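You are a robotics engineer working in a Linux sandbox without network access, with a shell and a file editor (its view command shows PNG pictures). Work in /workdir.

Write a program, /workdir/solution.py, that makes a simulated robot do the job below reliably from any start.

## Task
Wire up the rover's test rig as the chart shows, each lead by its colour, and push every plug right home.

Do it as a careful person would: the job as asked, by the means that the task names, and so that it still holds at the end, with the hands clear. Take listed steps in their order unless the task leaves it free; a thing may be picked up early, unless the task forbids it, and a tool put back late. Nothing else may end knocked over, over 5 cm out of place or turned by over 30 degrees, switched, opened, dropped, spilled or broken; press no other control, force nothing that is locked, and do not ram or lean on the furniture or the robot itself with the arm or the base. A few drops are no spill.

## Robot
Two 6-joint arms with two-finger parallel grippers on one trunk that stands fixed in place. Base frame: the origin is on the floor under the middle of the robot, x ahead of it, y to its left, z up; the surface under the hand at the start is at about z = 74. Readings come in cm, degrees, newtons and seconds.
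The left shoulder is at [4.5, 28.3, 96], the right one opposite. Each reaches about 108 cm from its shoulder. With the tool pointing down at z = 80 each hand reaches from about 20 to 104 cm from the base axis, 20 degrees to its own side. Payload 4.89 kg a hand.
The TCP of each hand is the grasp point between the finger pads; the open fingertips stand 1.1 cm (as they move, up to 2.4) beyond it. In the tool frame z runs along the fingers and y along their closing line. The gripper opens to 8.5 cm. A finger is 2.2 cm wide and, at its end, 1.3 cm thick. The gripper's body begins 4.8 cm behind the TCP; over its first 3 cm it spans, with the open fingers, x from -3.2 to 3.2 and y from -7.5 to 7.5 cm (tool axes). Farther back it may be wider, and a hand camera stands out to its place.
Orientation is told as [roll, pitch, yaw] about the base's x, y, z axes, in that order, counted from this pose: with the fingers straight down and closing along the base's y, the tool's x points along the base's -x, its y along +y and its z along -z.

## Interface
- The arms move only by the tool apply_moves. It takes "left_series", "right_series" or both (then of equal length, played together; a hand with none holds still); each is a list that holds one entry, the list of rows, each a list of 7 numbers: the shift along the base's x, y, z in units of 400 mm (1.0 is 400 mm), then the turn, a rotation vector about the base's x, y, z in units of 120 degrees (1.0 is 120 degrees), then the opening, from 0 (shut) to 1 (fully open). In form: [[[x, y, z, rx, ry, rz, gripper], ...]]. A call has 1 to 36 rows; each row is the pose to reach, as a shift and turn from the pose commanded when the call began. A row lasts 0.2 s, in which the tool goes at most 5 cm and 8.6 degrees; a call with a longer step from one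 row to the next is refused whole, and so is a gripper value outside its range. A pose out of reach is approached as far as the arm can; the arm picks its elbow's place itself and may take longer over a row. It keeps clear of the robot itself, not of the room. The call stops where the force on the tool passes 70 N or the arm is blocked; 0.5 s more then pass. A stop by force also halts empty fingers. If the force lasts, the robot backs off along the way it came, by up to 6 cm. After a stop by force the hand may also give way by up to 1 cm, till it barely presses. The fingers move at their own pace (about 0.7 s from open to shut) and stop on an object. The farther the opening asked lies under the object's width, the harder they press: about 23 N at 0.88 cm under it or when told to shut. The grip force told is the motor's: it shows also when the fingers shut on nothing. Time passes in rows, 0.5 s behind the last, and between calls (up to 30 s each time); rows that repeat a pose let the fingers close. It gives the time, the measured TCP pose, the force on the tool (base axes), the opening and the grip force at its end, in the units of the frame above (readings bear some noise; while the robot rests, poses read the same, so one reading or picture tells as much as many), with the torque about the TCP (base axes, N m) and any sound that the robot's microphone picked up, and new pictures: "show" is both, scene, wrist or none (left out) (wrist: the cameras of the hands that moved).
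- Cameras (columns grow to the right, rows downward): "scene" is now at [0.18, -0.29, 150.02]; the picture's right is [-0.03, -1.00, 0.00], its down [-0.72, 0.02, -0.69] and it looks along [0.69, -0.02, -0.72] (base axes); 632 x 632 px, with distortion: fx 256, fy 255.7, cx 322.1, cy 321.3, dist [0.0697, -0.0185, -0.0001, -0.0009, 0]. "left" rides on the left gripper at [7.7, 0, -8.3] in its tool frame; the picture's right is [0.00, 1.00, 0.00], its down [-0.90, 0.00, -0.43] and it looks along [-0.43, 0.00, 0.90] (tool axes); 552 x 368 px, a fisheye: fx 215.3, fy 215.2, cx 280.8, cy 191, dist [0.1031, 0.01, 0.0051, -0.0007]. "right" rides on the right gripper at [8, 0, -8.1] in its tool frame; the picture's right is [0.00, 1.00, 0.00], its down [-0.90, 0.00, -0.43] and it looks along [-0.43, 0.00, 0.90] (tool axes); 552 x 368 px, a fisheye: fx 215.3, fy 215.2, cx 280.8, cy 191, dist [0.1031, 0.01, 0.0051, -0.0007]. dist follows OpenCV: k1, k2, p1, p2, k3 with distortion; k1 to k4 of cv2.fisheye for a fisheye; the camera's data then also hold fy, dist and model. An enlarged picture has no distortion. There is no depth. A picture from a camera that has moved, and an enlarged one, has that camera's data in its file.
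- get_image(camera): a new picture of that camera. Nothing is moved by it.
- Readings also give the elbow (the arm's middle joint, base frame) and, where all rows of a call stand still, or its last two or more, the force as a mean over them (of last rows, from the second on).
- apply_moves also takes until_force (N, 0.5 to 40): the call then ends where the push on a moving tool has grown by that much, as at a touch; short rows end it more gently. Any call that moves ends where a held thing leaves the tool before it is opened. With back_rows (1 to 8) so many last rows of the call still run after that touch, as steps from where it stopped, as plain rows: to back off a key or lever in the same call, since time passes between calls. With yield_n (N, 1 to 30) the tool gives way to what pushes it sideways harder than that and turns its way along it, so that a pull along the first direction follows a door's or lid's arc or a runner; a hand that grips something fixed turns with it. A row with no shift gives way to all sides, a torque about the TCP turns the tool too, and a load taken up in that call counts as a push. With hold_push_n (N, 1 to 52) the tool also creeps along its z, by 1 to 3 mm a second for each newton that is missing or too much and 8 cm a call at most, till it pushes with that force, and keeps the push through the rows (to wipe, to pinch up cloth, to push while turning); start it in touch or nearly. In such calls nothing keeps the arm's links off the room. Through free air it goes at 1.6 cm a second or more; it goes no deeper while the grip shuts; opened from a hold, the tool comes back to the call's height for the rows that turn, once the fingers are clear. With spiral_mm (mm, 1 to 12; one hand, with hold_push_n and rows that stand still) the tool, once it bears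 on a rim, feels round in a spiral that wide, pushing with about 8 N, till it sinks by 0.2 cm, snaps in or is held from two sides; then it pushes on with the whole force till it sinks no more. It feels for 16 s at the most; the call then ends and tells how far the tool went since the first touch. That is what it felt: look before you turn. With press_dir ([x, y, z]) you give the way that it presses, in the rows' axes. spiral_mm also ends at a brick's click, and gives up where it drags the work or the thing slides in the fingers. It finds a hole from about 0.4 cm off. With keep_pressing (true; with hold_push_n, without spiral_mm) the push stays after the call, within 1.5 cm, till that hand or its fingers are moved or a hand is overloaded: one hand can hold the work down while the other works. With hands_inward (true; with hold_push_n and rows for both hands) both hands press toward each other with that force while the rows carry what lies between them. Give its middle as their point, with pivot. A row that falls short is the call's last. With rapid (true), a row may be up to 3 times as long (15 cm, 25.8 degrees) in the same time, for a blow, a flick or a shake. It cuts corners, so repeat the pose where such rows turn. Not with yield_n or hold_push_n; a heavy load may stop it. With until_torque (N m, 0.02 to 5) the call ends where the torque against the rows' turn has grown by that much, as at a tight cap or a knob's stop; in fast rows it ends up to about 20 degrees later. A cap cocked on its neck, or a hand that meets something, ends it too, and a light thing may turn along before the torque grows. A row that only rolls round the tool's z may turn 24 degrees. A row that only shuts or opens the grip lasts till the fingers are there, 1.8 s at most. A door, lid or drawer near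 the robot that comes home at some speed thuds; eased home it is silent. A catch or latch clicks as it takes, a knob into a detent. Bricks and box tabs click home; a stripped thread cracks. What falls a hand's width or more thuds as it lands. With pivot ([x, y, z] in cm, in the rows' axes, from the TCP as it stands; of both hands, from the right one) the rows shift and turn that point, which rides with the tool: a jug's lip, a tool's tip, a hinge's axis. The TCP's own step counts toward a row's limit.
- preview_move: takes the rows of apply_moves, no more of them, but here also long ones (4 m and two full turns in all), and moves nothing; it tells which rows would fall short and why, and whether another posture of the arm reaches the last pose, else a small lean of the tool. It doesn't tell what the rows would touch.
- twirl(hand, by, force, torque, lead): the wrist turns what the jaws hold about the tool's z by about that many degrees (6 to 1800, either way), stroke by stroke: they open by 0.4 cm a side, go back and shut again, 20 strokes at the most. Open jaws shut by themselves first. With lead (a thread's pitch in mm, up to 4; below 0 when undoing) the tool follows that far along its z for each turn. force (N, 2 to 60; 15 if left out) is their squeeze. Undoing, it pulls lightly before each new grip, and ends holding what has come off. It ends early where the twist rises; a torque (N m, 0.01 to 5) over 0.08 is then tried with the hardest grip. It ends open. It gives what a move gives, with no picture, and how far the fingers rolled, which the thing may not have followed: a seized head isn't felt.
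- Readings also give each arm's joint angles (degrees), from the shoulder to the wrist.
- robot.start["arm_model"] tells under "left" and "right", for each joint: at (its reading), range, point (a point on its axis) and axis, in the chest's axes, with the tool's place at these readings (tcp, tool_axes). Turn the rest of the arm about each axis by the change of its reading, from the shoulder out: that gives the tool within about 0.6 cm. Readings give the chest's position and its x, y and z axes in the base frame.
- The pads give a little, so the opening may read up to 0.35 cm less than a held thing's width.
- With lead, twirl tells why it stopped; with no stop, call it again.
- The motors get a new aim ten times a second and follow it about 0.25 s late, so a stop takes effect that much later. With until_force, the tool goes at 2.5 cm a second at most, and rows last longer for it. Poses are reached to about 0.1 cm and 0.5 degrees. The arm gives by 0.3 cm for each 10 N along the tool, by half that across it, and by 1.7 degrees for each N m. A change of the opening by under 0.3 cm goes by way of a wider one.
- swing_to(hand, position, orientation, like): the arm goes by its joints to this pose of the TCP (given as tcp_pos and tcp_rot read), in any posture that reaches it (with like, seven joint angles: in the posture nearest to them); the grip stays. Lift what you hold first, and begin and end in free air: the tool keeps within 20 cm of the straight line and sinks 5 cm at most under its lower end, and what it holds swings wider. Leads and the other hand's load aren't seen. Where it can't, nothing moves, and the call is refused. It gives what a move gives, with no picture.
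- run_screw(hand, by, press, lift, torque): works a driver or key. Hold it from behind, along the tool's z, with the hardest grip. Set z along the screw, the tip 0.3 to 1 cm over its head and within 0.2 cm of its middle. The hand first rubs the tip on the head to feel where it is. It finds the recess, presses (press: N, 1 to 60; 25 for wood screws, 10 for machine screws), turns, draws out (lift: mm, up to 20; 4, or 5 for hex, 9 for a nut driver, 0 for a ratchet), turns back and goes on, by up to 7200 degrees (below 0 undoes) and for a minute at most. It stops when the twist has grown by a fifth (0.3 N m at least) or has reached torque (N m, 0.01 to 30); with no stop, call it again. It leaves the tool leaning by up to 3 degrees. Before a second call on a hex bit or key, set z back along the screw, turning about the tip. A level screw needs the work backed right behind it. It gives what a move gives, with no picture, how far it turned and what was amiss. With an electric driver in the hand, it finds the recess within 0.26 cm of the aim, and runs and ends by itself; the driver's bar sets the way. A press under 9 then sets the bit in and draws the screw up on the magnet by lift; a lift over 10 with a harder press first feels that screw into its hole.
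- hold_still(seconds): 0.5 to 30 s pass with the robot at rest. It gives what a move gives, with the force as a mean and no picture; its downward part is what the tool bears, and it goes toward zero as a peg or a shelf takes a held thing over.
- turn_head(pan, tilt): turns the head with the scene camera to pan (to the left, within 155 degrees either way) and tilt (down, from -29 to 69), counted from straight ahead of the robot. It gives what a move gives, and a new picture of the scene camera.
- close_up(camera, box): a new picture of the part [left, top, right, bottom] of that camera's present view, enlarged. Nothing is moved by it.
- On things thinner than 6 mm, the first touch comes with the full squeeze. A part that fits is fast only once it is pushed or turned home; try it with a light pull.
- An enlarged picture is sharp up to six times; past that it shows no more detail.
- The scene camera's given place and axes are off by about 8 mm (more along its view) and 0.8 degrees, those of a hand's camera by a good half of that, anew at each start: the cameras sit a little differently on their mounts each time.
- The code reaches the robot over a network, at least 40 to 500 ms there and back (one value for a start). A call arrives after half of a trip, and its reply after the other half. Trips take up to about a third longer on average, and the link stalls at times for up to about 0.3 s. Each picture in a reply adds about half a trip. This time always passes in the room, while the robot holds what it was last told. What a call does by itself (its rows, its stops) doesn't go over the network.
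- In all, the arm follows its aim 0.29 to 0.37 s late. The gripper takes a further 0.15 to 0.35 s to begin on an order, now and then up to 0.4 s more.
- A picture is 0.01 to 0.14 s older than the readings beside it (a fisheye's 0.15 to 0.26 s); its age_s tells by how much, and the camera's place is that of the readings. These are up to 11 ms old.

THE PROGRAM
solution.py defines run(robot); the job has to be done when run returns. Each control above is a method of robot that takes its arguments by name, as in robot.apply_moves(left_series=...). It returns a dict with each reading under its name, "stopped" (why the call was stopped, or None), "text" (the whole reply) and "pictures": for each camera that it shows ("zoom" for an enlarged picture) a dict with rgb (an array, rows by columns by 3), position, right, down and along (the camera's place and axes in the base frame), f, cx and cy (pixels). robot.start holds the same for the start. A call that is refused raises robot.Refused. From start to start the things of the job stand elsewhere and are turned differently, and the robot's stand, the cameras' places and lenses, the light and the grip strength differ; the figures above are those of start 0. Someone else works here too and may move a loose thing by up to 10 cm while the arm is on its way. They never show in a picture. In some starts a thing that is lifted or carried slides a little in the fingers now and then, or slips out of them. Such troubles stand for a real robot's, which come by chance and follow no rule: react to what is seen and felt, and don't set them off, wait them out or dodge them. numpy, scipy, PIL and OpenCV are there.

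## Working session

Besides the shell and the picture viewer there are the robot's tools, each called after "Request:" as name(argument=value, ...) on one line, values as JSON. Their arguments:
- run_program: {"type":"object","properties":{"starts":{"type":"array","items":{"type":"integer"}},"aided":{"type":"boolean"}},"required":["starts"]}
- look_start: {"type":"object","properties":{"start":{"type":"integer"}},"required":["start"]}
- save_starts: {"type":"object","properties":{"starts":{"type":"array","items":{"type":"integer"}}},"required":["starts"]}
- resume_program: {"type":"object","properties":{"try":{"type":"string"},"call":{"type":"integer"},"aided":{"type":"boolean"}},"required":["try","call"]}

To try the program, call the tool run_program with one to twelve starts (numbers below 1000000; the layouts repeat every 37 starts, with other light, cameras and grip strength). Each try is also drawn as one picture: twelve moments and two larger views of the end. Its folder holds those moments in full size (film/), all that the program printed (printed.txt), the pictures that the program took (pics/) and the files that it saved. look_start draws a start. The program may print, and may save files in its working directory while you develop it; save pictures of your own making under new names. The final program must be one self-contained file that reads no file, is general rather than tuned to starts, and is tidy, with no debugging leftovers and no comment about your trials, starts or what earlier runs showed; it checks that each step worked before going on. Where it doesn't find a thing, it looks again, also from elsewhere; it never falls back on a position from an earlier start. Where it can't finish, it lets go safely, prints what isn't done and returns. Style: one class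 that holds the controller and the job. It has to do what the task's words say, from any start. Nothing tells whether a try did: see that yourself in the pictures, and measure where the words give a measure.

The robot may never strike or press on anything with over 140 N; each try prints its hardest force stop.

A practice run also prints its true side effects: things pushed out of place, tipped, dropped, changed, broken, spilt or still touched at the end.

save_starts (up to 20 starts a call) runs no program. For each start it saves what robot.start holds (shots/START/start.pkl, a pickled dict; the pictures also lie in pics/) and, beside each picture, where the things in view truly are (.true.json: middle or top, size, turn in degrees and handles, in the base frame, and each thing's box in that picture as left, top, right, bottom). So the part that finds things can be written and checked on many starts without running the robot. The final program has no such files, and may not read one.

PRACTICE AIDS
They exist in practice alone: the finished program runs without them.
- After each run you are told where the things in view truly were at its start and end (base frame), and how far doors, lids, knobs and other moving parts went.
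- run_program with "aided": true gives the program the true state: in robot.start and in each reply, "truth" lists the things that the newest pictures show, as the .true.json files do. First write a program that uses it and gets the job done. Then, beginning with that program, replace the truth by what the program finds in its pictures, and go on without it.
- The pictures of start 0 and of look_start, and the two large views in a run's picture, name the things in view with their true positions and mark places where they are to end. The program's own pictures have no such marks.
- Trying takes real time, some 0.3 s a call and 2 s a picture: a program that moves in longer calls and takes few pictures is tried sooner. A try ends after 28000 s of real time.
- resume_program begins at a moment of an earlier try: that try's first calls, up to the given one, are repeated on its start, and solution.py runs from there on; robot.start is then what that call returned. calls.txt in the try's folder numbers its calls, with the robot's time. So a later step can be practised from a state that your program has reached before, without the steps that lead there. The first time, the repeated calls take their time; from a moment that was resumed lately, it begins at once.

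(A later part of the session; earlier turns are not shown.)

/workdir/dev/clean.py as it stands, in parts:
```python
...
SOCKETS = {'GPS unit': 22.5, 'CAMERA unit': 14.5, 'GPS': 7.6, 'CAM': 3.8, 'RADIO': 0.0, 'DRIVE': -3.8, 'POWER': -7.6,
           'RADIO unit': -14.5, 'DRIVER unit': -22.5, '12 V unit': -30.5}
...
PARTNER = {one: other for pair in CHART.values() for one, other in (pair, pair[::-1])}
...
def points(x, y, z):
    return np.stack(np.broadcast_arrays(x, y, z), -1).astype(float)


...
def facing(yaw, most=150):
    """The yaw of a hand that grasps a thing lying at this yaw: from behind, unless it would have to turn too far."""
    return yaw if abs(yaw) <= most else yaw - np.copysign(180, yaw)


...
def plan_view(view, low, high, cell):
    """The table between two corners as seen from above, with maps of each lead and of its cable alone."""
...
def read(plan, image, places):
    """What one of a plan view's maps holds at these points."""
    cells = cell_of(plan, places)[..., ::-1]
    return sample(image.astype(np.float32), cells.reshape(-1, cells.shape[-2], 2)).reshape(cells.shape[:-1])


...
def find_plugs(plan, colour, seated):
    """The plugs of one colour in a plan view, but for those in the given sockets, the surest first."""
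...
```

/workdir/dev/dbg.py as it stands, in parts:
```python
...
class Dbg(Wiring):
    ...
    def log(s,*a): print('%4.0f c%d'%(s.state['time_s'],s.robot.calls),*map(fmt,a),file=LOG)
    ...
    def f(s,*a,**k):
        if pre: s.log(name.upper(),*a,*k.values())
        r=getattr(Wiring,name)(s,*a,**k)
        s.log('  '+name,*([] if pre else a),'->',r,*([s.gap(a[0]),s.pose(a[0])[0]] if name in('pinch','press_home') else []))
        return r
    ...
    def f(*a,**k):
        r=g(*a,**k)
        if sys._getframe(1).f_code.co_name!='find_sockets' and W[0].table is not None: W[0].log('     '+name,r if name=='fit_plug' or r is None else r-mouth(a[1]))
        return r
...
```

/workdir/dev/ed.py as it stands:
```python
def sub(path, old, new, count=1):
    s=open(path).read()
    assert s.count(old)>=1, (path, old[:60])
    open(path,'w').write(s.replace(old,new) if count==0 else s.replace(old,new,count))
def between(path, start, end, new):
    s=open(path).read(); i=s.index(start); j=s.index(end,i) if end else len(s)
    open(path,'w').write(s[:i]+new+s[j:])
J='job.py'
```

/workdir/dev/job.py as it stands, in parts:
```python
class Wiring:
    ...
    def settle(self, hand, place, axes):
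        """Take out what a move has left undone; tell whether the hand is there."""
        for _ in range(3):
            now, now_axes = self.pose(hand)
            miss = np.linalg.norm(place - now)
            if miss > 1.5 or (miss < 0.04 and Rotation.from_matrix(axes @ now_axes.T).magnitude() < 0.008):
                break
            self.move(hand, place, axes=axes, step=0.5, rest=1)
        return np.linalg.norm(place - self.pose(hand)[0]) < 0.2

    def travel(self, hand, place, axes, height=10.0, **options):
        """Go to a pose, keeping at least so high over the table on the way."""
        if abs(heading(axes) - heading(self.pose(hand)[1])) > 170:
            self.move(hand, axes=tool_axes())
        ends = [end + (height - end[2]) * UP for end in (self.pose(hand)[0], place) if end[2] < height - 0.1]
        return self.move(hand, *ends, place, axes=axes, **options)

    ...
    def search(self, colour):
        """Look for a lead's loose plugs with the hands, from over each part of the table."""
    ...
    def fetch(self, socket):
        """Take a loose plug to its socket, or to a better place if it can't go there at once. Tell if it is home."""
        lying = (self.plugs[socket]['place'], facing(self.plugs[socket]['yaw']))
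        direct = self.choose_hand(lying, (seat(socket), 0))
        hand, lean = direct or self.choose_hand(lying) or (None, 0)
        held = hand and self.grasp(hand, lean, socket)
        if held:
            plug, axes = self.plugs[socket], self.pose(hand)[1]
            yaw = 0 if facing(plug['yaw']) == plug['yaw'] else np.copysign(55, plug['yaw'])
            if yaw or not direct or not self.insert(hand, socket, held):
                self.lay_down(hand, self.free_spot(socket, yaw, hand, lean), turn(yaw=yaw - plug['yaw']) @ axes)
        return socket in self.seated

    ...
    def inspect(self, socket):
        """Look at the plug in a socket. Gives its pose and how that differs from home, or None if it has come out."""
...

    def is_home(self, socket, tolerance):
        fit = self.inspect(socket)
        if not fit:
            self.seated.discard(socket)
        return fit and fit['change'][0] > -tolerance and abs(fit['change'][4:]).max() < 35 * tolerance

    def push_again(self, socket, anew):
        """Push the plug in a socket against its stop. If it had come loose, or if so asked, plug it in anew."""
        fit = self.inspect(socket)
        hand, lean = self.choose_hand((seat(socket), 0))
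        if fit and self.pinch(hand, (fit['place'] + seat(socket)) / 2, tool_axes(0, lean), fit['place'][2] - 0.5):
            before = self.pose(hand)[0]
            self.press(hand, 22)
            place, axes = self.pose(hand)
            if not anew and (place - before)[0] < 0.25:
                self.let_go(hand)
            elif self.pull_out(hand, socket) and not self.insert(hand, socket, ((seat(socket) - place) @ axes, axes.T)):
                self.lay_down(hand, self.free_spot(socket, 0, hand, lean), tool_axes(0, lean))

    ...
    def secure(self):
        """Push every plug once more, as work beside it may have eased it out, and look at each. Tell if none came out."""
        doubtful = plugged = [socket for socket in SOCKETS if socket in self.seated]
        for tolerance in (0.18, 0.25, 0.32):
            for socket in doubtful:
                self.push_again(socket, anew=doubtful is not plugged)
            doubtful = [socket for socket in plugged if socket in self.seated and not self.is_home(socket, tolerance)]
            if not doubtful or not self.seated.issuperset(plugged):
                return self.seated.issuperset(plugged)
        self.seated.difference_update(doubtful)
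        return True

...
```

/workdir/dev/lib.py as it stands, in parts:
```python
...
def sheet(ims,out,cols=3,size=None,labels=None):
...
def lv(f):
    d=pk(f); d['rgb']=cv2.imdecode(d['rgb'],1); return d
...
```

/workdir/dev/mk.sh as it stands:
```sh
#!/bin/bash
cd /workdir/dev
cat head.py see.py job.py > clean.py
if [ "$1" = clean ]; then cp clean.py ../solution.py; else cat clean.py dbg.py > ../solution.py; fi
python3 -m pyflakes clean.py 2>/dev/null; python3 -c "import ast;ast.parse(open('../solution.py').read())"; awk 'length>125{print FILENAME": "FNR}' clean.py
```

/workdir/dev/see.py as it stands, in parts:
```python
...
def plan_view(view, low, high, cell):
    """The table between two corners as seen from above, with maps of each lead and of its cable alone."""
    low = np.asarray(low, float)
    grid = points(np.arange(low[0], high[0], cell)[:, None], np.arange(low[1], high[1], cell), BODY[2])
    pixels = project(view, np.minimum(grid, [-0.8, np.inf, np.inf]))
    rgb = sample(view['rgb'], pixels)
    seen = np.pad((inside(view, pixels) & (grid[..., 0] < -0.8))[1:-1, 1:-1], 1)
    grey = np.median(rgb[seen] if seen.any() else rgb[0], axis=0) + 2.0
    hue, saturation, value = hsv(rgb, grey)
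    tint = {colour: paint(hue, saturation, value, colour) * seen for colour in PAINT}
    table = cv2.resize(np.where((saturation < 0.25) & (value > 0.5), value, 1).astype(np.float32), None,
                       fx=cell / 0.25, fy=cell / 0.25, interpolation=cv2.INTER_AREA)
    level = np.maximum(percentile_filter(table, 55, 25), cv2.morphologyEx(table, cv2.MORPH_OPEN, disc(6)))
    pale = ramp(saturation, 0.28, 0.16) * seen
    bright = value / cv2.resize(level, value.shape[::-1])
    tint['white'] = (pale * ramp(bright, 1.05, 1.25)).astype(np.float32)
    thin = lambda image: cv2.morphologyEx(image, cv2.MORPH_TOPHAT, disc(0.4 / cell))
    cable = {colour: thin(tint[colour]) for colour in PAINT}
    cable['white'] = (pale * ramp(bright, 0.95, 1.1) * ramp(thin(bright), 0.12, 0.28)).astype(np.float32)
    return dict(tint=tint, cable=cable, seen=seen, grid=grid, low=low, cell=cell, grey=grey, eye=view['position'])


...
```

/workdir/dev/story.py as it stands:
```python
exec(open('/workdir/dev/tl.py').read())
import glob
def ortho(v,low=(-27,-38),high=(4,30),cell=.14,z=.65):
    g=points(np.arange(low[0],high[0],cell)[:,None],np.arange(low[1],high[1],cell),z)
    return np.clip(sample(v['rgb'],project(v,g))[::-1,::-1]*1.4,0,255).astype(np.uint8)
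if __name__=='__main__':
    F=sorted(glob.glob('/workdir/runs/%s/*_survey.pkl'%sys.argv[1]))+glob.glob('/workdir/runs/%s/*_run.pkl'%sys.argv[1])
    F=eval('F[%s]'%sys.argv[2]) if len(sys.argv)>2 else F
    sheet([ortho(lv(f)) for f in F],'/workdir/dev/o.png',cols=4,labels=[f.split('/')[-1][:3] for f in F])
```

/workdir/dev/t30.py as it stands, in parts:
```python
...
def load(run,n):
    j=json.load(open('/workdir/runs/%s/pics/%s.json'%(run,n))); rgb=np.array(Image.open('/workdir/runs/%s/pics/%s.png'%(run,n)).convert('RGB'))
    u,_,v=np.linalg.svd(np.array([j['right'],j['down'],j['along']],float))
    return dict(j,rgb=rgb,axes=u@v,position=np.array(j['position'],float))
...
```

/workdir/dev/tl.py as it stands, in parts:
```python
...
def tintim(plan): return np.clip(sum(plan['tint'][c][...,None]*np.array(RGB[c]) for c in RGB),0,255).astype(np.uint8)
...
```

```bash
cd /workdir/runs && sed -n '/PUSH_AGAIN GPS unit/,$p' 024_start113/log.txt | grep -vE 'INSPECT|pic |  fit_plug|push_again' | sed -E 's/stopped in row.*//' | cut -c1-170 | head -90; cd ../dev; python3 - <<'E'
exec(open('/workdir/dev/tl.py').read())
import glob
F=sorted(glob.glob('/workdir/runs/024_start113/*_inspect.pkl'))[-7:]+glob.glob('/workdir/runs/024_start113/*_run.pkl')
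sheet([np.clip(lv(f)['rgb']*1.4,0,255).astype(np.uint8) for f in F],'o.png',cols=4,labels=[f[-15:-8] for f in F])
E
```

```text
 755 c352 PUSH_AGAIN GPS unit False
 759 c354   inspect -> fit0.98 [-0.01 -0.   -0.   -0.    1.69  0.56]
 767 c358   pinch left [-1.5  22.49  2.92] R[0. 0. 0.] 2.44 -> True 1.77 [-1.54 22.44  4.83]
 770 c359      mv l {until_force:21.50} ([-1.51 22.43  4.84] R[0.  0.6 0. ]) F [-1.8 -1.1  0.3] gap 1.77 
 778 c361 PUSH_AGAIN CAMERA unit False
 780 c363   inspect -> fit0.86 [ 0.11  0.    0.   -0.    0.9  -0.33]
 791 c369   pinch left [-1.45 14.5   2.91] R[0. 0. 0.] 2.43 -> True 1.81 [-1.45 14.5   4.81]
 793 c370      mv l {until_force:20.70} ([-1.43 14.49  4.83] R[-0.1  0.5  0. ]) F [-0.9  0.5  0.3] gap 1.81 
 801 c372 PUSH_AGAIN GPS False
 804 c374   inspect -> fit0.95 [ 0.    0.   -0.    0.    1.55  1.21]
 815 c380   pinch left [-1.5   7.58  2.92] R[0. 0. 0.] 2.44 -> True 1.78 [-1.5   7.55  4.83]
 817 c381      mv l {until_force:21.60} ([-1.46  7.54  4.84] R[-0.   0.5  0.1]) F [-1.3 -0.1  0.4] gap 1.78 
 825 c383 PUSH_AGAIN CAM False
 828 c385   inspect -> fit0.89 [ 0.   -0.01 -0.01  0.    2.57 -0.13]
 838 c391   pinch left [-1.5   3.8   2.93] R[0. 0. 0.] 2.46 -> True 1.80 [-1.49  3.77  4.84]
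 841 c392      mv l {until_force:21.60} ([-1.47  3.77  4.85] R[0.  0.6 0. ]) F [-1.4  0.4  1.6] gap 1.80 
 849 c394 PUSH_AGAIN RADIO False
 852 c396   inspect -> fit0.83 [-0.01  0.02 -0.   -0.    0.56  0.32]
 862 c402   pinch left [-1.5   0.01  2.91] R[0. 0. 0.] 2.41 -> True 1.79 [-1.53 -0.01  4.74]
 865 c403      mv l {until_force:21.40} ([-1.51 -0.03  4.75] R[0.  0.7 0.1]) F [-0.6  0.4  1.3] gap 1.79 
 873 c405 PUSH_AGAIN DRIVE False
 880 c408   inspect -> fit0.68 [ 0.04  0.    0.    0.    0.56 -0.24]
 891 c414   pinch right [-1.48 -3.8   2.91] R[0. 0. 0.] 2.42 -> True 1.82 [-1.5  -3.85  4.81]
 894 c415      mv r {until_force:22} ([-1.47 -3.84  4.79] R[-0.4  0.4  0. ]) F [-0.6 -0.   2.4] gap 1.82 
 902 c417 PUSH_AGAIN POWER False
 904 c419   inspect -> fit0.89 [-0.32  0.02  0.01  0.   -3.68  0.72]
 914 c425   pinch right [-1.66 -7.6   2.86] R[0. 0. 0.] 2.31 -> True 1.81 [-1.71 -7.64  4.81]
 917 c426      mv r {until_force:22.00} ([-1.62 -7.62  4.83] R[0.  0.5 0. ]) F [-2.7 -0.5  2.3] gap 1.81 
 926 c429 PUSH_AGAIN RADIO unit False
 929 c431   inspect -> fit0.94 [-0.1  -0.03  0.   -0.    1.47  3.35]
 939 c437   pinch right [ -1.55 -14.56   2.92] R[0. 0. 0.] 2.44 -> True 1.79 [ -1.56 -14.53   4.84]
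 942 c438      mv r {until_force:20.90} ([ -1.5  -14.5    4.86] R[0.1 1.1 0.1]) F [-2.2 -0.2  0.4] gap 1.79 
 950 c440 PUSH_AGAIN DRIVER unit False
 952 c442   inspect -> fit0.93 [-0.   -0.01 -0.    0.    2.65 -0.58]
 963 c448   pinch right [ -1.5  -22.5    2.93] R[0. 0. 0.] 2.47 -> True 1.80 [ -1.48 -22.49   4.85]
 966 c449      mv r {until_force:22} ([ -1.44 -22.48   4.86] R[-0.6  0.4  0.3]) F [-2.3 -2.  -0.3] gap 1.80 
 976 c453 PUSH_AGAIN 12 V unit False
 978 c455   inspect -> fit0.82 [ 0.12 -0.01  0.   -0.    0.63 -0.63]
 989 c461   pinch right [ -1.44 -30.5    2.91] R[0. 0. 0.] 2.42 -> True 1.81 [ -1.48 -30.52   4.86]
 991 c462      mv r {until_force:20.20} ([ -1.46 -30.51   4.88] R[-0.2  0.7 -0.1]) F [-0.8 -1.  -0.6] gap 1.81 
1005 c467   inspect -> fit0.98 [-0.04 -0.01 -0.   -0.    1.99  0.2 ]
1008 c469   inspect -> fit0.84 [ 0.1  -0.02  0.   -0.    0.83 -0.36]
1011 c471   inspect -> fit0.94 [ 0.01  0.01 -0.    0.    1.4   0.82]
1014 c473   inspect -> fit0.88 [ 0.07 -0.01  0.   -0.    0.56 -0.05]
1017 c475   inspect -> fit0.85 [ 0.    0.01 -0.   -0.    0.69 -0.16]
1026 c478   inspect -> fit0.67 [ 0.05 -0.01  0.   -0.    0.1   0.29]
1028 c480   inspect -> fit0.89 [-0.27  0.01 -0.   -0.   -3.09  0.71]
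1032 c482   inspect -> fit0.93 [-0.11 -0.01  0.   -0.    1.    4.08]
1035 c484   inspect -> fit0.93 [-0.01  0.   -0.    0.    2.01 -0.23]
1038 c486   inspect -> fit0.83 [ 0.07 -0.    0.    0.    0.92 -0.61]
1038 c486 PUSH_AGAIN POWER True
1042 c488   inspect -> fit0.89 [-0.27  0.04 -0.01 -0.   -2.25  0.79]
1053 c494   pinch right [-1.63 -7.59  2.87] R[0. 0. 0.] 2.33 -> True 1.80 [-1.73 -7.6   4.71]
1055 c495      mv r {until_force:20.90} ([-1.69 -7.59  4.73] R[-0.1  0.4 -0.3]) F [-1.4 -1.   2.2] gap 1.80 
1060 c497      mv r {until_force:30} ([-4.68 -7.64  4.74] R[ 0.2  0.3 -0.5]) F [ 1.4 -2.4 -0.6] gap 1.80 None heard: pop
1066 c502   refit ([0.03 0.04 1.83] R[ 0.3 -0.4 -0.3]) err[0.06 0.01 0.2 ] tyaw0 tilt94
1066 c502      find_socket [0.   0.01 0.  ]
1076 c507      mv r {until_force:16} ([-1.74 -7.62  4.73] R[ 0.2  0.6 -0.3]) F [-0.7 -0.3 -0.5] gap 1.80 
1078 c508      mv r {until_force:19.30} ([-1.7  -7.61  4.74] R[ 0.   0.9 -0.3]) F [-2.7  0.1  1.7] gap 1.80 
1082 c510      mv r {until_force:26} ([-1.6  -7.61  4.75] R[ 0.1  1.4 -0.2]) F [-3.7 -0.9  0.1] gap 1.80 
1088 c513      mv r {until_force:28.50} ([-1.46 -7.65  4.7 ] R[0.  2.3 0. ]) F [-1.4 -1.1  1.5] gap 1.80 
1088 c513   press_home right -> True 1.80 [-1.46 -7.65  4.7 ]
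1090 c515      mv r {until_force:3} ([-1.44 -7.73  5.02] R[-0.1  2.4  0. ]) F [-0.5 -2.5  1.7] gap 2.60 
1092 c516      mv r {until_force:3} ([-1.53 -8.13  5.04] R[0.1 2.3 0. ]) F [-0.3 -0.   0.5] gap 2.60 
1104 c520   inspect -> fit0.98 [ 0.01  0.01  0.   -0.    1.48  0.2 ]
1107 c522   inspect -> fit0.84 [ 0.11 -0.01  0.    0.    0.41 -0.46]
1110 c524   inspect -> fit0.95 [ 0.01 -0.01 -0.    0.    1.85  0.45]
1114 c526   inspect -> fit0.88 [-0.01 -0.01 -0.01 -0.    2.39  0.09]
1117 c528   inspect -> fit0.83 [ 0.01  0.01 -0.   -0.    0.57 -0.15]
1125 c531   inspect -> fit0.69 [ 0.11  0.    0.    0.   -0.66  0.37]
1128 c533   inspect -> fit0.88 [-0.21 -0.07 -0.01  0.   -4.79  3.86]
1132 c535   inspect -> fit0.93 [-0.15 -0.02  0.   -0.    2.57  5.25]
1135 c537   inspect -> fit0.92 [-0.03  0.   -0.    0.    1.96 -0.27]
1138 c539   inspect -> fit0.82 [ 0.07  0.    0.01  0.    0.89 -0.85]
1142 c541 END {GPS unit:0 CAMERA unit:0 GPS:0 CAM:0 RADIO:0 DRIVE:0 POWER:0 RADIO unit:0 DRIVER unit:0 12 V unit:0} ((w [-1.47 22.47  2.83] 0 90) (w [-1.57  7.57  2.83] 0
```

View /workdir/dev/o.png

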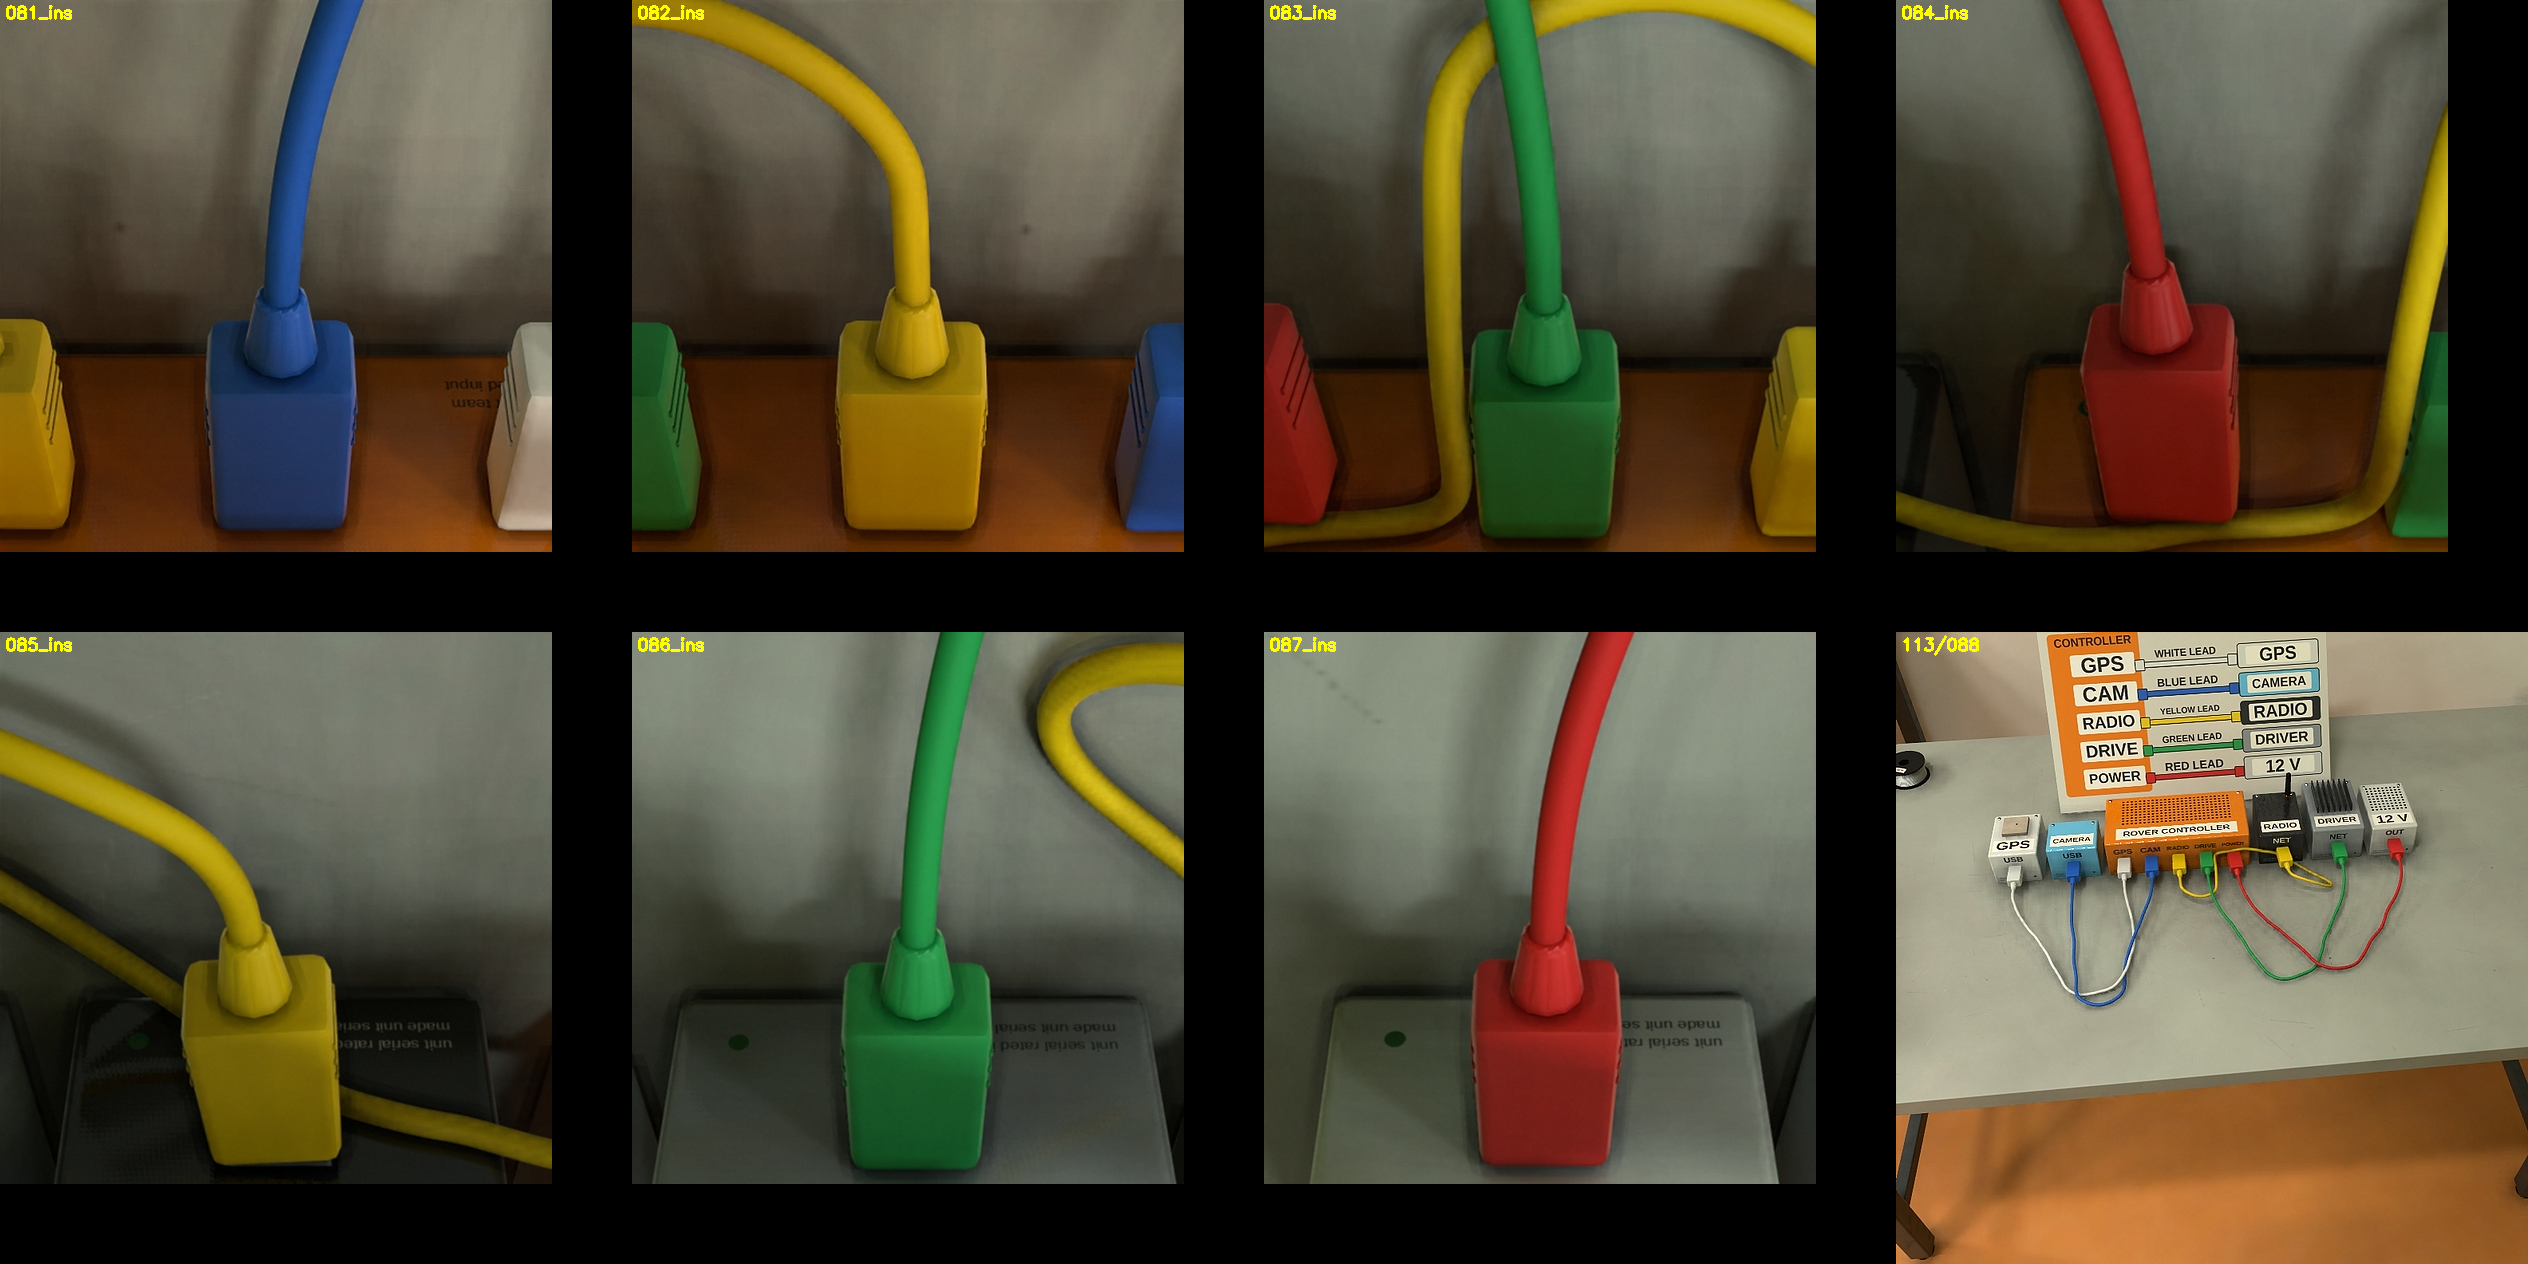

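```bash
cd /workdir/dev && python3 - <<'E'
import glob,re,numpy as np
R=[]
for f in sorted(glob.glob('/workdir/runs/0[12]*/log.txt')):
    if f.split('/')[-2]<'018': continue
    L=open(f).read().split('\n'); name=None; last={}
    for l in L:
        m=re.search(r'INSPECT (.*)',l)
        if m: name=m.group(1)
        m=re.search(r'inspect -> fit([\d.]+) \[([^\]]*)\]',l)
        if m: last[name]=np.r_[float(m.group(1)),np.array(m.group(2).split(),float)]
    for k,v in last.items(): R.append((f.split('/')[-2],k,v))
V=np.array([r[2] for r in R]); np.set_printoptions(precision=2,suppress=True,linewidth=200)
print(len(V)); print(np.percentile(V[:,[0,1,5,6]],[0,1,5,50,95,99,100],axis=0))
for r in R:
    if r[2][1]<-0.12 or abs(r[2][5:]).max()>4: print(r)
E
for r in 111 123; do echo == $r; python3 acts.py 024_start$r | sed -E 's/\{risk[^}]*\}//; s/grip \[[^]]*\] [-0-9.]+ [-0-9.]+//; s/way \[[^]]*\]//; s/<hold_push[^>]*>/sp/g; s/ +/ /g' | cut -c1-140 | sed -n '/THROWN/,$p' | head -26; done
```

```text
532
[[ 0.56 -0.44 -4.79 -5.97]
 [ 0.66 -0.14 -1.14 -0.92]
 [ 0.74 -0.07 -0.5  -0.65]
 [ 0.9   0.02  1.   -0.02]
 [ 0.98  0.12  2.87  0.58]
 [ 0.99  0.15  3.98  0.81]
 [ 0.99  0.17 20.    5.25]]
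('019_start2', 'DRIVE', array([ 0.85, -0.09,  0.07, -0.01,  0.  ,  4.52,  0.47]))
('019_start82', 'CAM', array([ 0.9 , -0.06, -0.  , -0.01, -0.  ,  4.44, -0.45]))
('020_start53', 'DRIVE', array([ 0.86, -0.07,  0.04, -0.01, -0.  ,  4.73,  0.78]))
('020_start54', 'POWER', array([ 0.89, -0.17,  0.02, -0.01, -0.  , -1.85,  0.22]))
('021_start75', 'RADIO', array([ 0.83, -0.13,  0.02, -0.01, -0.  ,  2.88,  0.31]))
('021_start77', 'RADIO', array([ 0.83, -0.17,  0.01, -0.01, -0.  ,  3.86,  0.06]))
('023_start112', 'DRIVE', array([ 0.85, -0.1 ,  0.06, -0.02, -0.  ,  4.34,  0.03]))
('023_start119', 'GPS unit', array([ 0.56, -0.44,  0.15, -0.1 , -0.  , 20.  , -5.97]))
('023_start91', 'DRIVER unit', array([ 0.9 , -0.18,  0.01, -0.  ,  0.  , -0.09, -0.55]))
('024_start113', 'POWER', array([ 0.88, -0.21, -0.07, -0.01,  0.  , -4.79,  3.86]))
('024_start113', 'RADIO unit', array([ 0.93, -0.15, -0.02,  0.  , -0.  ,  2.57,  5.25]))
== 111
5 (GPS) w[-7. 4.] y-30 s0.79 hov{} pT1.80 THROWN
8 SEARCH white REEL_IN GPS pT0.19
13 (GPS) w[-28.62 11.88] y156 s0.70 hov lost
15 (GPS) w[-28.75 11.88] y156 s0.71 hov lost TOW pT0.01 tow=None
18 (GPS) w[-28.62 11.88] y156 s0.71 hov lost
20 (GPS) w[-28.75 11.88] y156 s0.71 hov lost TOW pT0.00 tow=None
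23 (GPS) w[-28.75 11.88] y156 s0.70 hov lost
25 (GPS) w[-28.75 11.88] y156 s0.71 hov lost TOW pT0.00 tow=None
28 (GPS) w[-28.75 11.88] y156 s0.70 hov lost
30 (GPS) w[-28.62 11.88] y156 s0.71 hov lost TOW pT0.00 tow=None
33 (GPS) w[-28.75 11.88] y156 s0.70 hov lost
35 (GPS) w[-28.62 11.88] y156 s0.71 hov lost TOW pT0.00 tow=None
38 (GPS) w[-28.75 11.88] y156 s0.71 hov lost
40 (DRIVER unit) g[-7.5 -7.12] y9 s0.77 hov{} pT1.80 <F8.50 STOP snap> HOME
44 (DRIVE) g[-8.38 -1.75] y36 s0.78 hov{} pT1.83 HOME
48 (CAM) b[-10.75 16. ] y36 s0.85 hov{white:[2.44 5.57]} brush=T pT1.80 HOME
53 (CAMERA unit) b[-13.25 20.62] y36 s0.85 hov{} pT1.80 HOME
57 (RADIO) y[-10. -13.88] y15 s0.74 hov{} pT1.81 HOME
61 (RADIO unit) y[-6.38 -20.25] y-21 s0.65 hov{green:[0. 5.46]} brush=T pT1.79 <F8.70 STOP> HOME
66 (POWER) r[-8.88 -25.5 ] y21 s0.81 hov{green:[0. 0.33] white:[0. 0.14]} brush=T pT1.79 HOME
71 (12 V unit) r[-6.25 -30.5 ] y-33 s0.79 hov{} pT1.81 HOME
75 pT1.80 pT1.78 pT1.80 pT1.82 pT1.80 pT1.79 pT1.81 pT1.78 pT1.79
== 123
5 (DRIVE) g[-7.25 -0.62] y36 s0.81 hov{} pT1.82 THROWN
8 SEARCH green REEL_IN DRIVE pT0.30
13 (DRIVE) g[-30.25 -9.62] y-153 s0.70 hov{blue:[0. 1.73]} brush=T pT1.79 spot [-18. -3.]
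16 DRAW_BACK RADIO hov{green:[1.05 7.34]} TOW pT0.30 tow=None
19 (DRIVE) g[-18.25 -4. ] y-51 s0.79 hov{red:[0. 1.36] yellow:[0. 3.32]} brush=T pT1.88 HOME
24 (GPS unit) w[-12.88 10. ] y30 s0.80 hov{} pT1.81 <F6.60 STOP> HOME
28 (GPS) w[-8.25 4.75] y-36 s0.79 hov{} pT1.79 <F8.60 STOP> HOME
32 (RADIO) y[-4.75 -9.62] y-9 s0.72 hov{red:[0. 2.25] green:[0. 5.34]} brush=T pT1.83 HOME
37 SEARCH yellow (RADIO unit) y[-7.6 -14.1] y-12 s0.68 hov{green:[1.32 2.87]} brush=T pT1.79 spot [-11. -18.]
46 (RADIO unit) y[-7.25 -16.75] y3 s0.75 hov{} pT1.80 HOME
50 (12 V unit) r[-12.38 -14.88] y-105 s0.81 hov{green:[0. 3.96] white:[0. 0.11]} brush=T pF2.59
53 (12 V unit) r[-11.5 -15.12] y-96 s0.82 hov{green:[0. 2.53] white:[0. 0.25]} brush=T pF2.57
56 (12 V unit) r[-10.62 -15.12] y-90 s0.81 hov{} TOW pT0.23 tow=None
59 (POWER) r[-12.38 -12.12] y-93 s0.85 hov{green:[0. 3.51]} brush=T pT1.81 <F6 STOP> spot [-9. -7.] <F6 STOP> <F3 STOP pop>
63 (DRIVER unit) g[-3.5 -20.62] y-21 s0.81 hov{} pT1.80 HOME
69 (CAM) b[-13.12 18.12] y-9 s0.84 hov{white:[0. 1.23]} brush=T pT1.79 <F8.90 STOP> HOME
74 (CAMERA unit) b[-10.38 25. ] y36 s0.87 hov{} pT1.83 <F8.70 STOP> HOME
78 (POWER) r[-6.62 -9.75] y-27 s0.82 hov{yellow:[0. 3.89] green:[0. 5.37]} brush=T pT1.80 NOSNAP sp <F30.90 STOP> NOSNAP sp <F30.60 STOP> NO
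86 (POWER) r[-7.75 -9.38] y-24 s0.82 hov{yellow:[0. 5.02]} brush=T pT1.95 NOSNAP sp NOSNAP sp NOSNAP sp <F30.80 STOP> NOSNAP spot [-9. -7.]
94 (POWER) r[-8. -9.38] y-24 s0.82 hov{yellow:[0. 4.75]} brush=T pT1.92 NOSNAP sp NOSNAP sp <F30.60 STOP> NOSNAP sp NOSNAP spot [-9. -7.]
102 (POWER) r[-8. -9.25] y-24 s0.82 hov{yellow:[0. 4.6]} brush=T pT1.87 <F30.90 STOP> NOSNAP sp <F30.40 STOP> NOSNAP sp NOSNAP sp <F30.80 ST
110 (POWER) r[-8. -9.12] y-24 s0.82 hov{yellow:[0. 4.2]} brush=T pT1.84 <F30.40 STOP> NOSNAP sp <F30.70 STOP> NOSNAP sp <F30.70 STOP> NOSNAP
118 (POWER) r[-8.38 -8.75] y-27 s0.82 hov{yellow:[0. 4.72]} brush=T pT1.87 <F30.40 STOP> NOSNAP sp NOSNAP sp <F30.80 STOP> NOSNAP sp <F30.70
126 (POWER) r[-8.38 -8.38] y-24 s0.81 hov{yellow:[0. 4.48]} brush=T pT1.91 NOSNAP sp NOSNAP sp <F30.60 STOP> NOSNAP sp <F30.20 STOP> NOSNAP 
134 (POWER) r[-8.25 -8.88] y-27 s0.82 hov{yellow:[0. 4.41]} brush=T pT1.88 NOSNAP sp <F30.90 STOP> NOSNAP sp NOSNAP sp <F30.50 STOP> NOSNAP 
142 (POWER) r[-8.25 -8.88] y-27 s0.82 hov{yellow:[0. 3.95]} brush=T pT1.95 NOSNAP sp NOSNAP sp NOSNAP sp NOSNAP spot [-9. -6.]
```

```bash
cd /workdir/dev && python3 - <<'E'
exec(open('/workdir/dev/tl.py').read())
v=lv('/workdir/runs/024_start111/014_hover.pkl'); p=np.array([-28.62,11.88,.65]); P=plan_view(v,p[:2]-14,p[:2]+14,.06)
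print(P['grey'],find_plugs(P,'white',set()))
w=lv('/workdir/runs/024_start123/086_survey.pkl')
sheet([v['rgb'],tintim(P)[::-1,::-1].copy(),w['rgb']],'o.png',cols=3)
E
```

```text
[131.  97.  77.] []
```

View /workdir/dev/o.png

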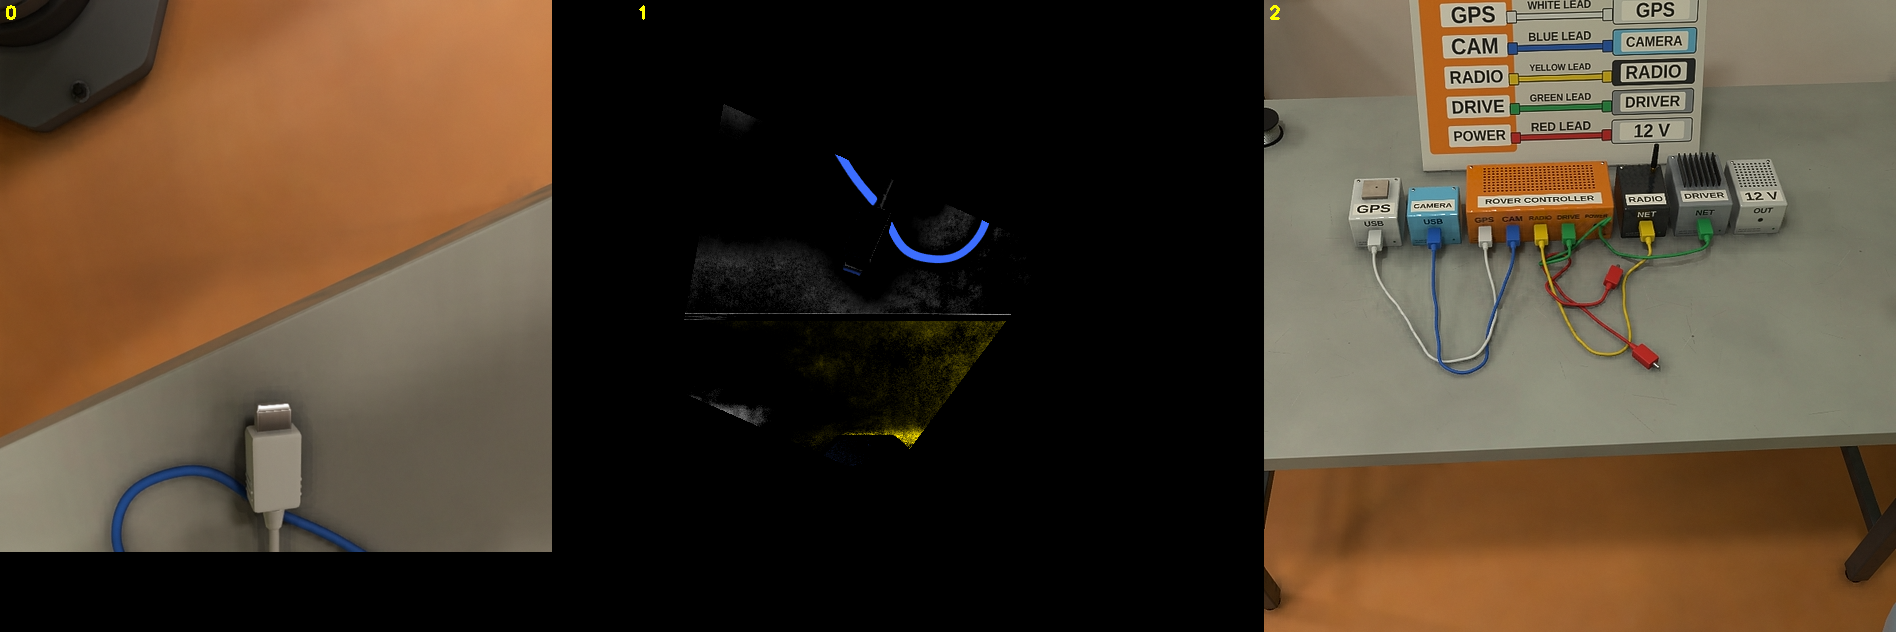

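```bash
cd /workdir/dev && python3 - <<'E'
import glob,pickle,numpy as np
G=[]
for f in glob.glob('/workdir/runs/0[12]*/*_run.pkl'):
    G+=list(pickle.load(open(f,'rb')).get('grey',{}).values())
G=np.array(G); print(len(G),np.percentile(G.min(1)/G.max(1),[0,1,5,50]))
exec(open('ed.py').read())
sub('see.py',"    grey = np.median(rgb[seen] if seen.any() else rgb[0], axis=0) + 2.0\n","    bare = seen & (rgb.min(-1) > 0.55 * rgb.max(-1))\n    grey = np.median(rgb[bare] if bare.any() else rgb[0], axis=0) + 2.0\n")
between(J,"    def is_home(","    def push_again",'''    def is_home(self, socket):
        fit = self.inspect(socket)
        if not fit:
            self.seated.discard(socket)
        return fit and fit['change'][0] > -0.19 and (abs(fit['change'][4:]) < [6.3, 2.5]).all()

''')
sub(J,"        for tolerance in (0.18, 0.25, 0.32):\n","        for _ in range(3):\n")
sub(J,"self.is_home(socket, tolerance)","self.is_home(socket)")
sub(J,'''            yaw = 0 if facing(plug['yaw'])''','''            if abs(plug['yaw']) > 120 and PARTNER[socket] in self.seated:
                # Slack ahead of the plug would get in front of the sockets, so the lead is drawn out straight first.
                self.travel(hand, points(-38, SOCKETS[PARTNER[socket]], 6.7), axes, height=6.7, step=0.5, until_force=3)
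            yaw = 0 if facing(plug['yaw'])''')
E
./mk.sh; python3 - <<'E'
exec(open('/workdir/dev/tl.py').read())
v=lv('/workdir/runs/024_start111/014_hover.pkl'); p=np.array([-28.62,11.88,.65]); P=plan_view(v,p[:2]-14,p[:2]+14,.06)
print(P['grey'],find_plugs(P,'white',set()))
E
cd /workdir/dev; python3 acts.py 024_start87 | sed -E 's/\{risk[^}]*\}//; s/grip \[[^]]*\] [-0-9.]+ [-0-9.]+//; s/way \[[^]]*\]//; s/<hold_push[^>]*>/sp/g; s/ +/ /g' | cut -c1-140 | sed -n '/THROWN/,$p' | head -16
```

```text
236 [0.64285714 0.70496848 0.76775332 0.85786436]
[107.  98.  83.] [{'score': 0.8304675221443176, 'colour': 'white', 'yaw': np.float64(156.0), 'place': array([-28.76,  11.8 ,   0.65])}]
36 (RADIO unit) y[-5.5 -18.38] y6 s0.81 hov{} hem TOW pT0.33 tow=None THROWN
39 (RADIO unit) y[-9.75 -17.88] y-6 s0.68 hov{red:[0. 3.31] green:[0. 4.2]} hem TOW pT0.29 tow=None
42 (RADIO unit) y[-11.75 -13.62] y-9 s0.79 hov{red:[0. 1.82]} hem TOW pT0.36 tow=None
45 (RADIO unit) y[-13.25 -10.38] y-21 s0.77 hov{red:[0. 1.89]} hem TOW pT0.36 tow=None
48 (RADIO unit) y[-16.38 -3.62] y-9 s0.66 hov{red:[0. 1.46] yellow:[0. 3.95] green:[1.59 4.49]} hem TOW pT0.37 tow=None
51 (RADIO unit) y[-16.25 -1.5 ] y-21 s0.73 hov{red:[0. 3.16] yellow:[0. 3.75] green:[0.66 3.86]} hem TOW pT0.00 tow=None
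54 (RADIO unit) y[-16.25 -1.5 ] y-21 s0.72 hov{red:[0. 2.96] yellow:[0. 3.71] green:[0.71 3.56]} hem TOW pT0.32 tow=None
57 (RADIO unit) y[-18.38 0.75] y-21 s0.79 hov{red:[0. 5.37] yellow:[0. 4.23]} brush=T pT1.82 HOME
62 (12 V unit) r[-21. -13.38] y-51 s0.85 hov{yellow:[0. 4.75] green:[0. 4.03]} brush=T pT1.79 HOME
67 (POWER) r[-14.38 -5.75] y36 s0.74 hov{yellow:[0. 3.44] green:[0. 2.4]} brush=T pT1.96 spot [-12. -8.]
73 SEARCH red (POWER) r[-2.6 -7.4] y3 s0.63 hov{} pT1.92 <F6 STOP> spot [-14. -20.] <F6 STOP>
80 SEARCH red (POWER) r[-2.3 -8.2] y-6 s0.67 hov{} pF2.63
86 SEARCH red (POWER) r[-2.3 -8.2] y-6 s0.68 hov{} pT1.82 spot [-13. -21.]
94 (POWER) r[-10.88 -21. ] y-21 s0.80 hov{green:[0. 3.38]} brush=T pT1.83 HOME
99 pT1.80 pT1.82 pT1.79 pT1.81 pT1.81 pT1.80 pT1.81 pT1.83 pT1.80 pT1.79
```

```bash
cd /workdir/dev && sed -i 's/rgb.min(-1) > 0.55 \* rgb.max(-1)/rgb.min(-1) > 0.5 * rgb.max(-1)/' see.py && python3 acts.py 024_start87 | sed -E 's/grip \[[^]]*\] [-0-9.]+ [-0-9.]+//; s/way \[[^]]*\]//; s/<hold_push[^>]*>/sp/g; s/ +/ /g' | cut -c1-140 | head -10; python3 story.py 024_start87 0:24
```

```text
1 DRAW_BACK POWER hov{} TOW pT0.26 tow=None
4 (DRIVER unit) g[-7.38 -6.25] y-3 s0.81 {risk:0.02 room:1.41} hov{} pT1.82 <F8.20 STOP> HOME
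8 (DRIVE) g[-6.62 -0.75] y33 s0.83 {risk:0.00 room:2.99} hov{} pT1.79 HOME
12 (GPS unit) w[-8.75 11.88] y-9 s0.74 {risk:0.01 room:1.97} hov{} pT1.81 HOME
16 (GPS) w[-9.38 6.12] y3 s0.76 {risk:0.00 room:4.93} hov{} pT1.79 HOME
20 (CAMERA unit) b[-18.62 13.5 ] y9 s0.84 {risk:0.00 room:1.97} hov{white:[0. 0.83]} brush=T pT1.79 <F8.00 STOP> HOME
25 (CAM) b[-15. 3.38] y-45 s0.88 {risk:0.00 room:7.11} hov{} pT1.77 HOME
29 DRAW_BACK RADIO unit hov{} TOW pT0.31 tow=None
32 (RADIO) y[-10.38 -13.25] y15 s0.79 {risk:0.18 room:0.39} hov{} pT1.80 HOME
36 (RADIO unit) y[-5.5 -18.38] y6 s0.81 {risk:0.00 room:-0.11} hov{} hem TOW pT0.33 tow=None THROWN
```

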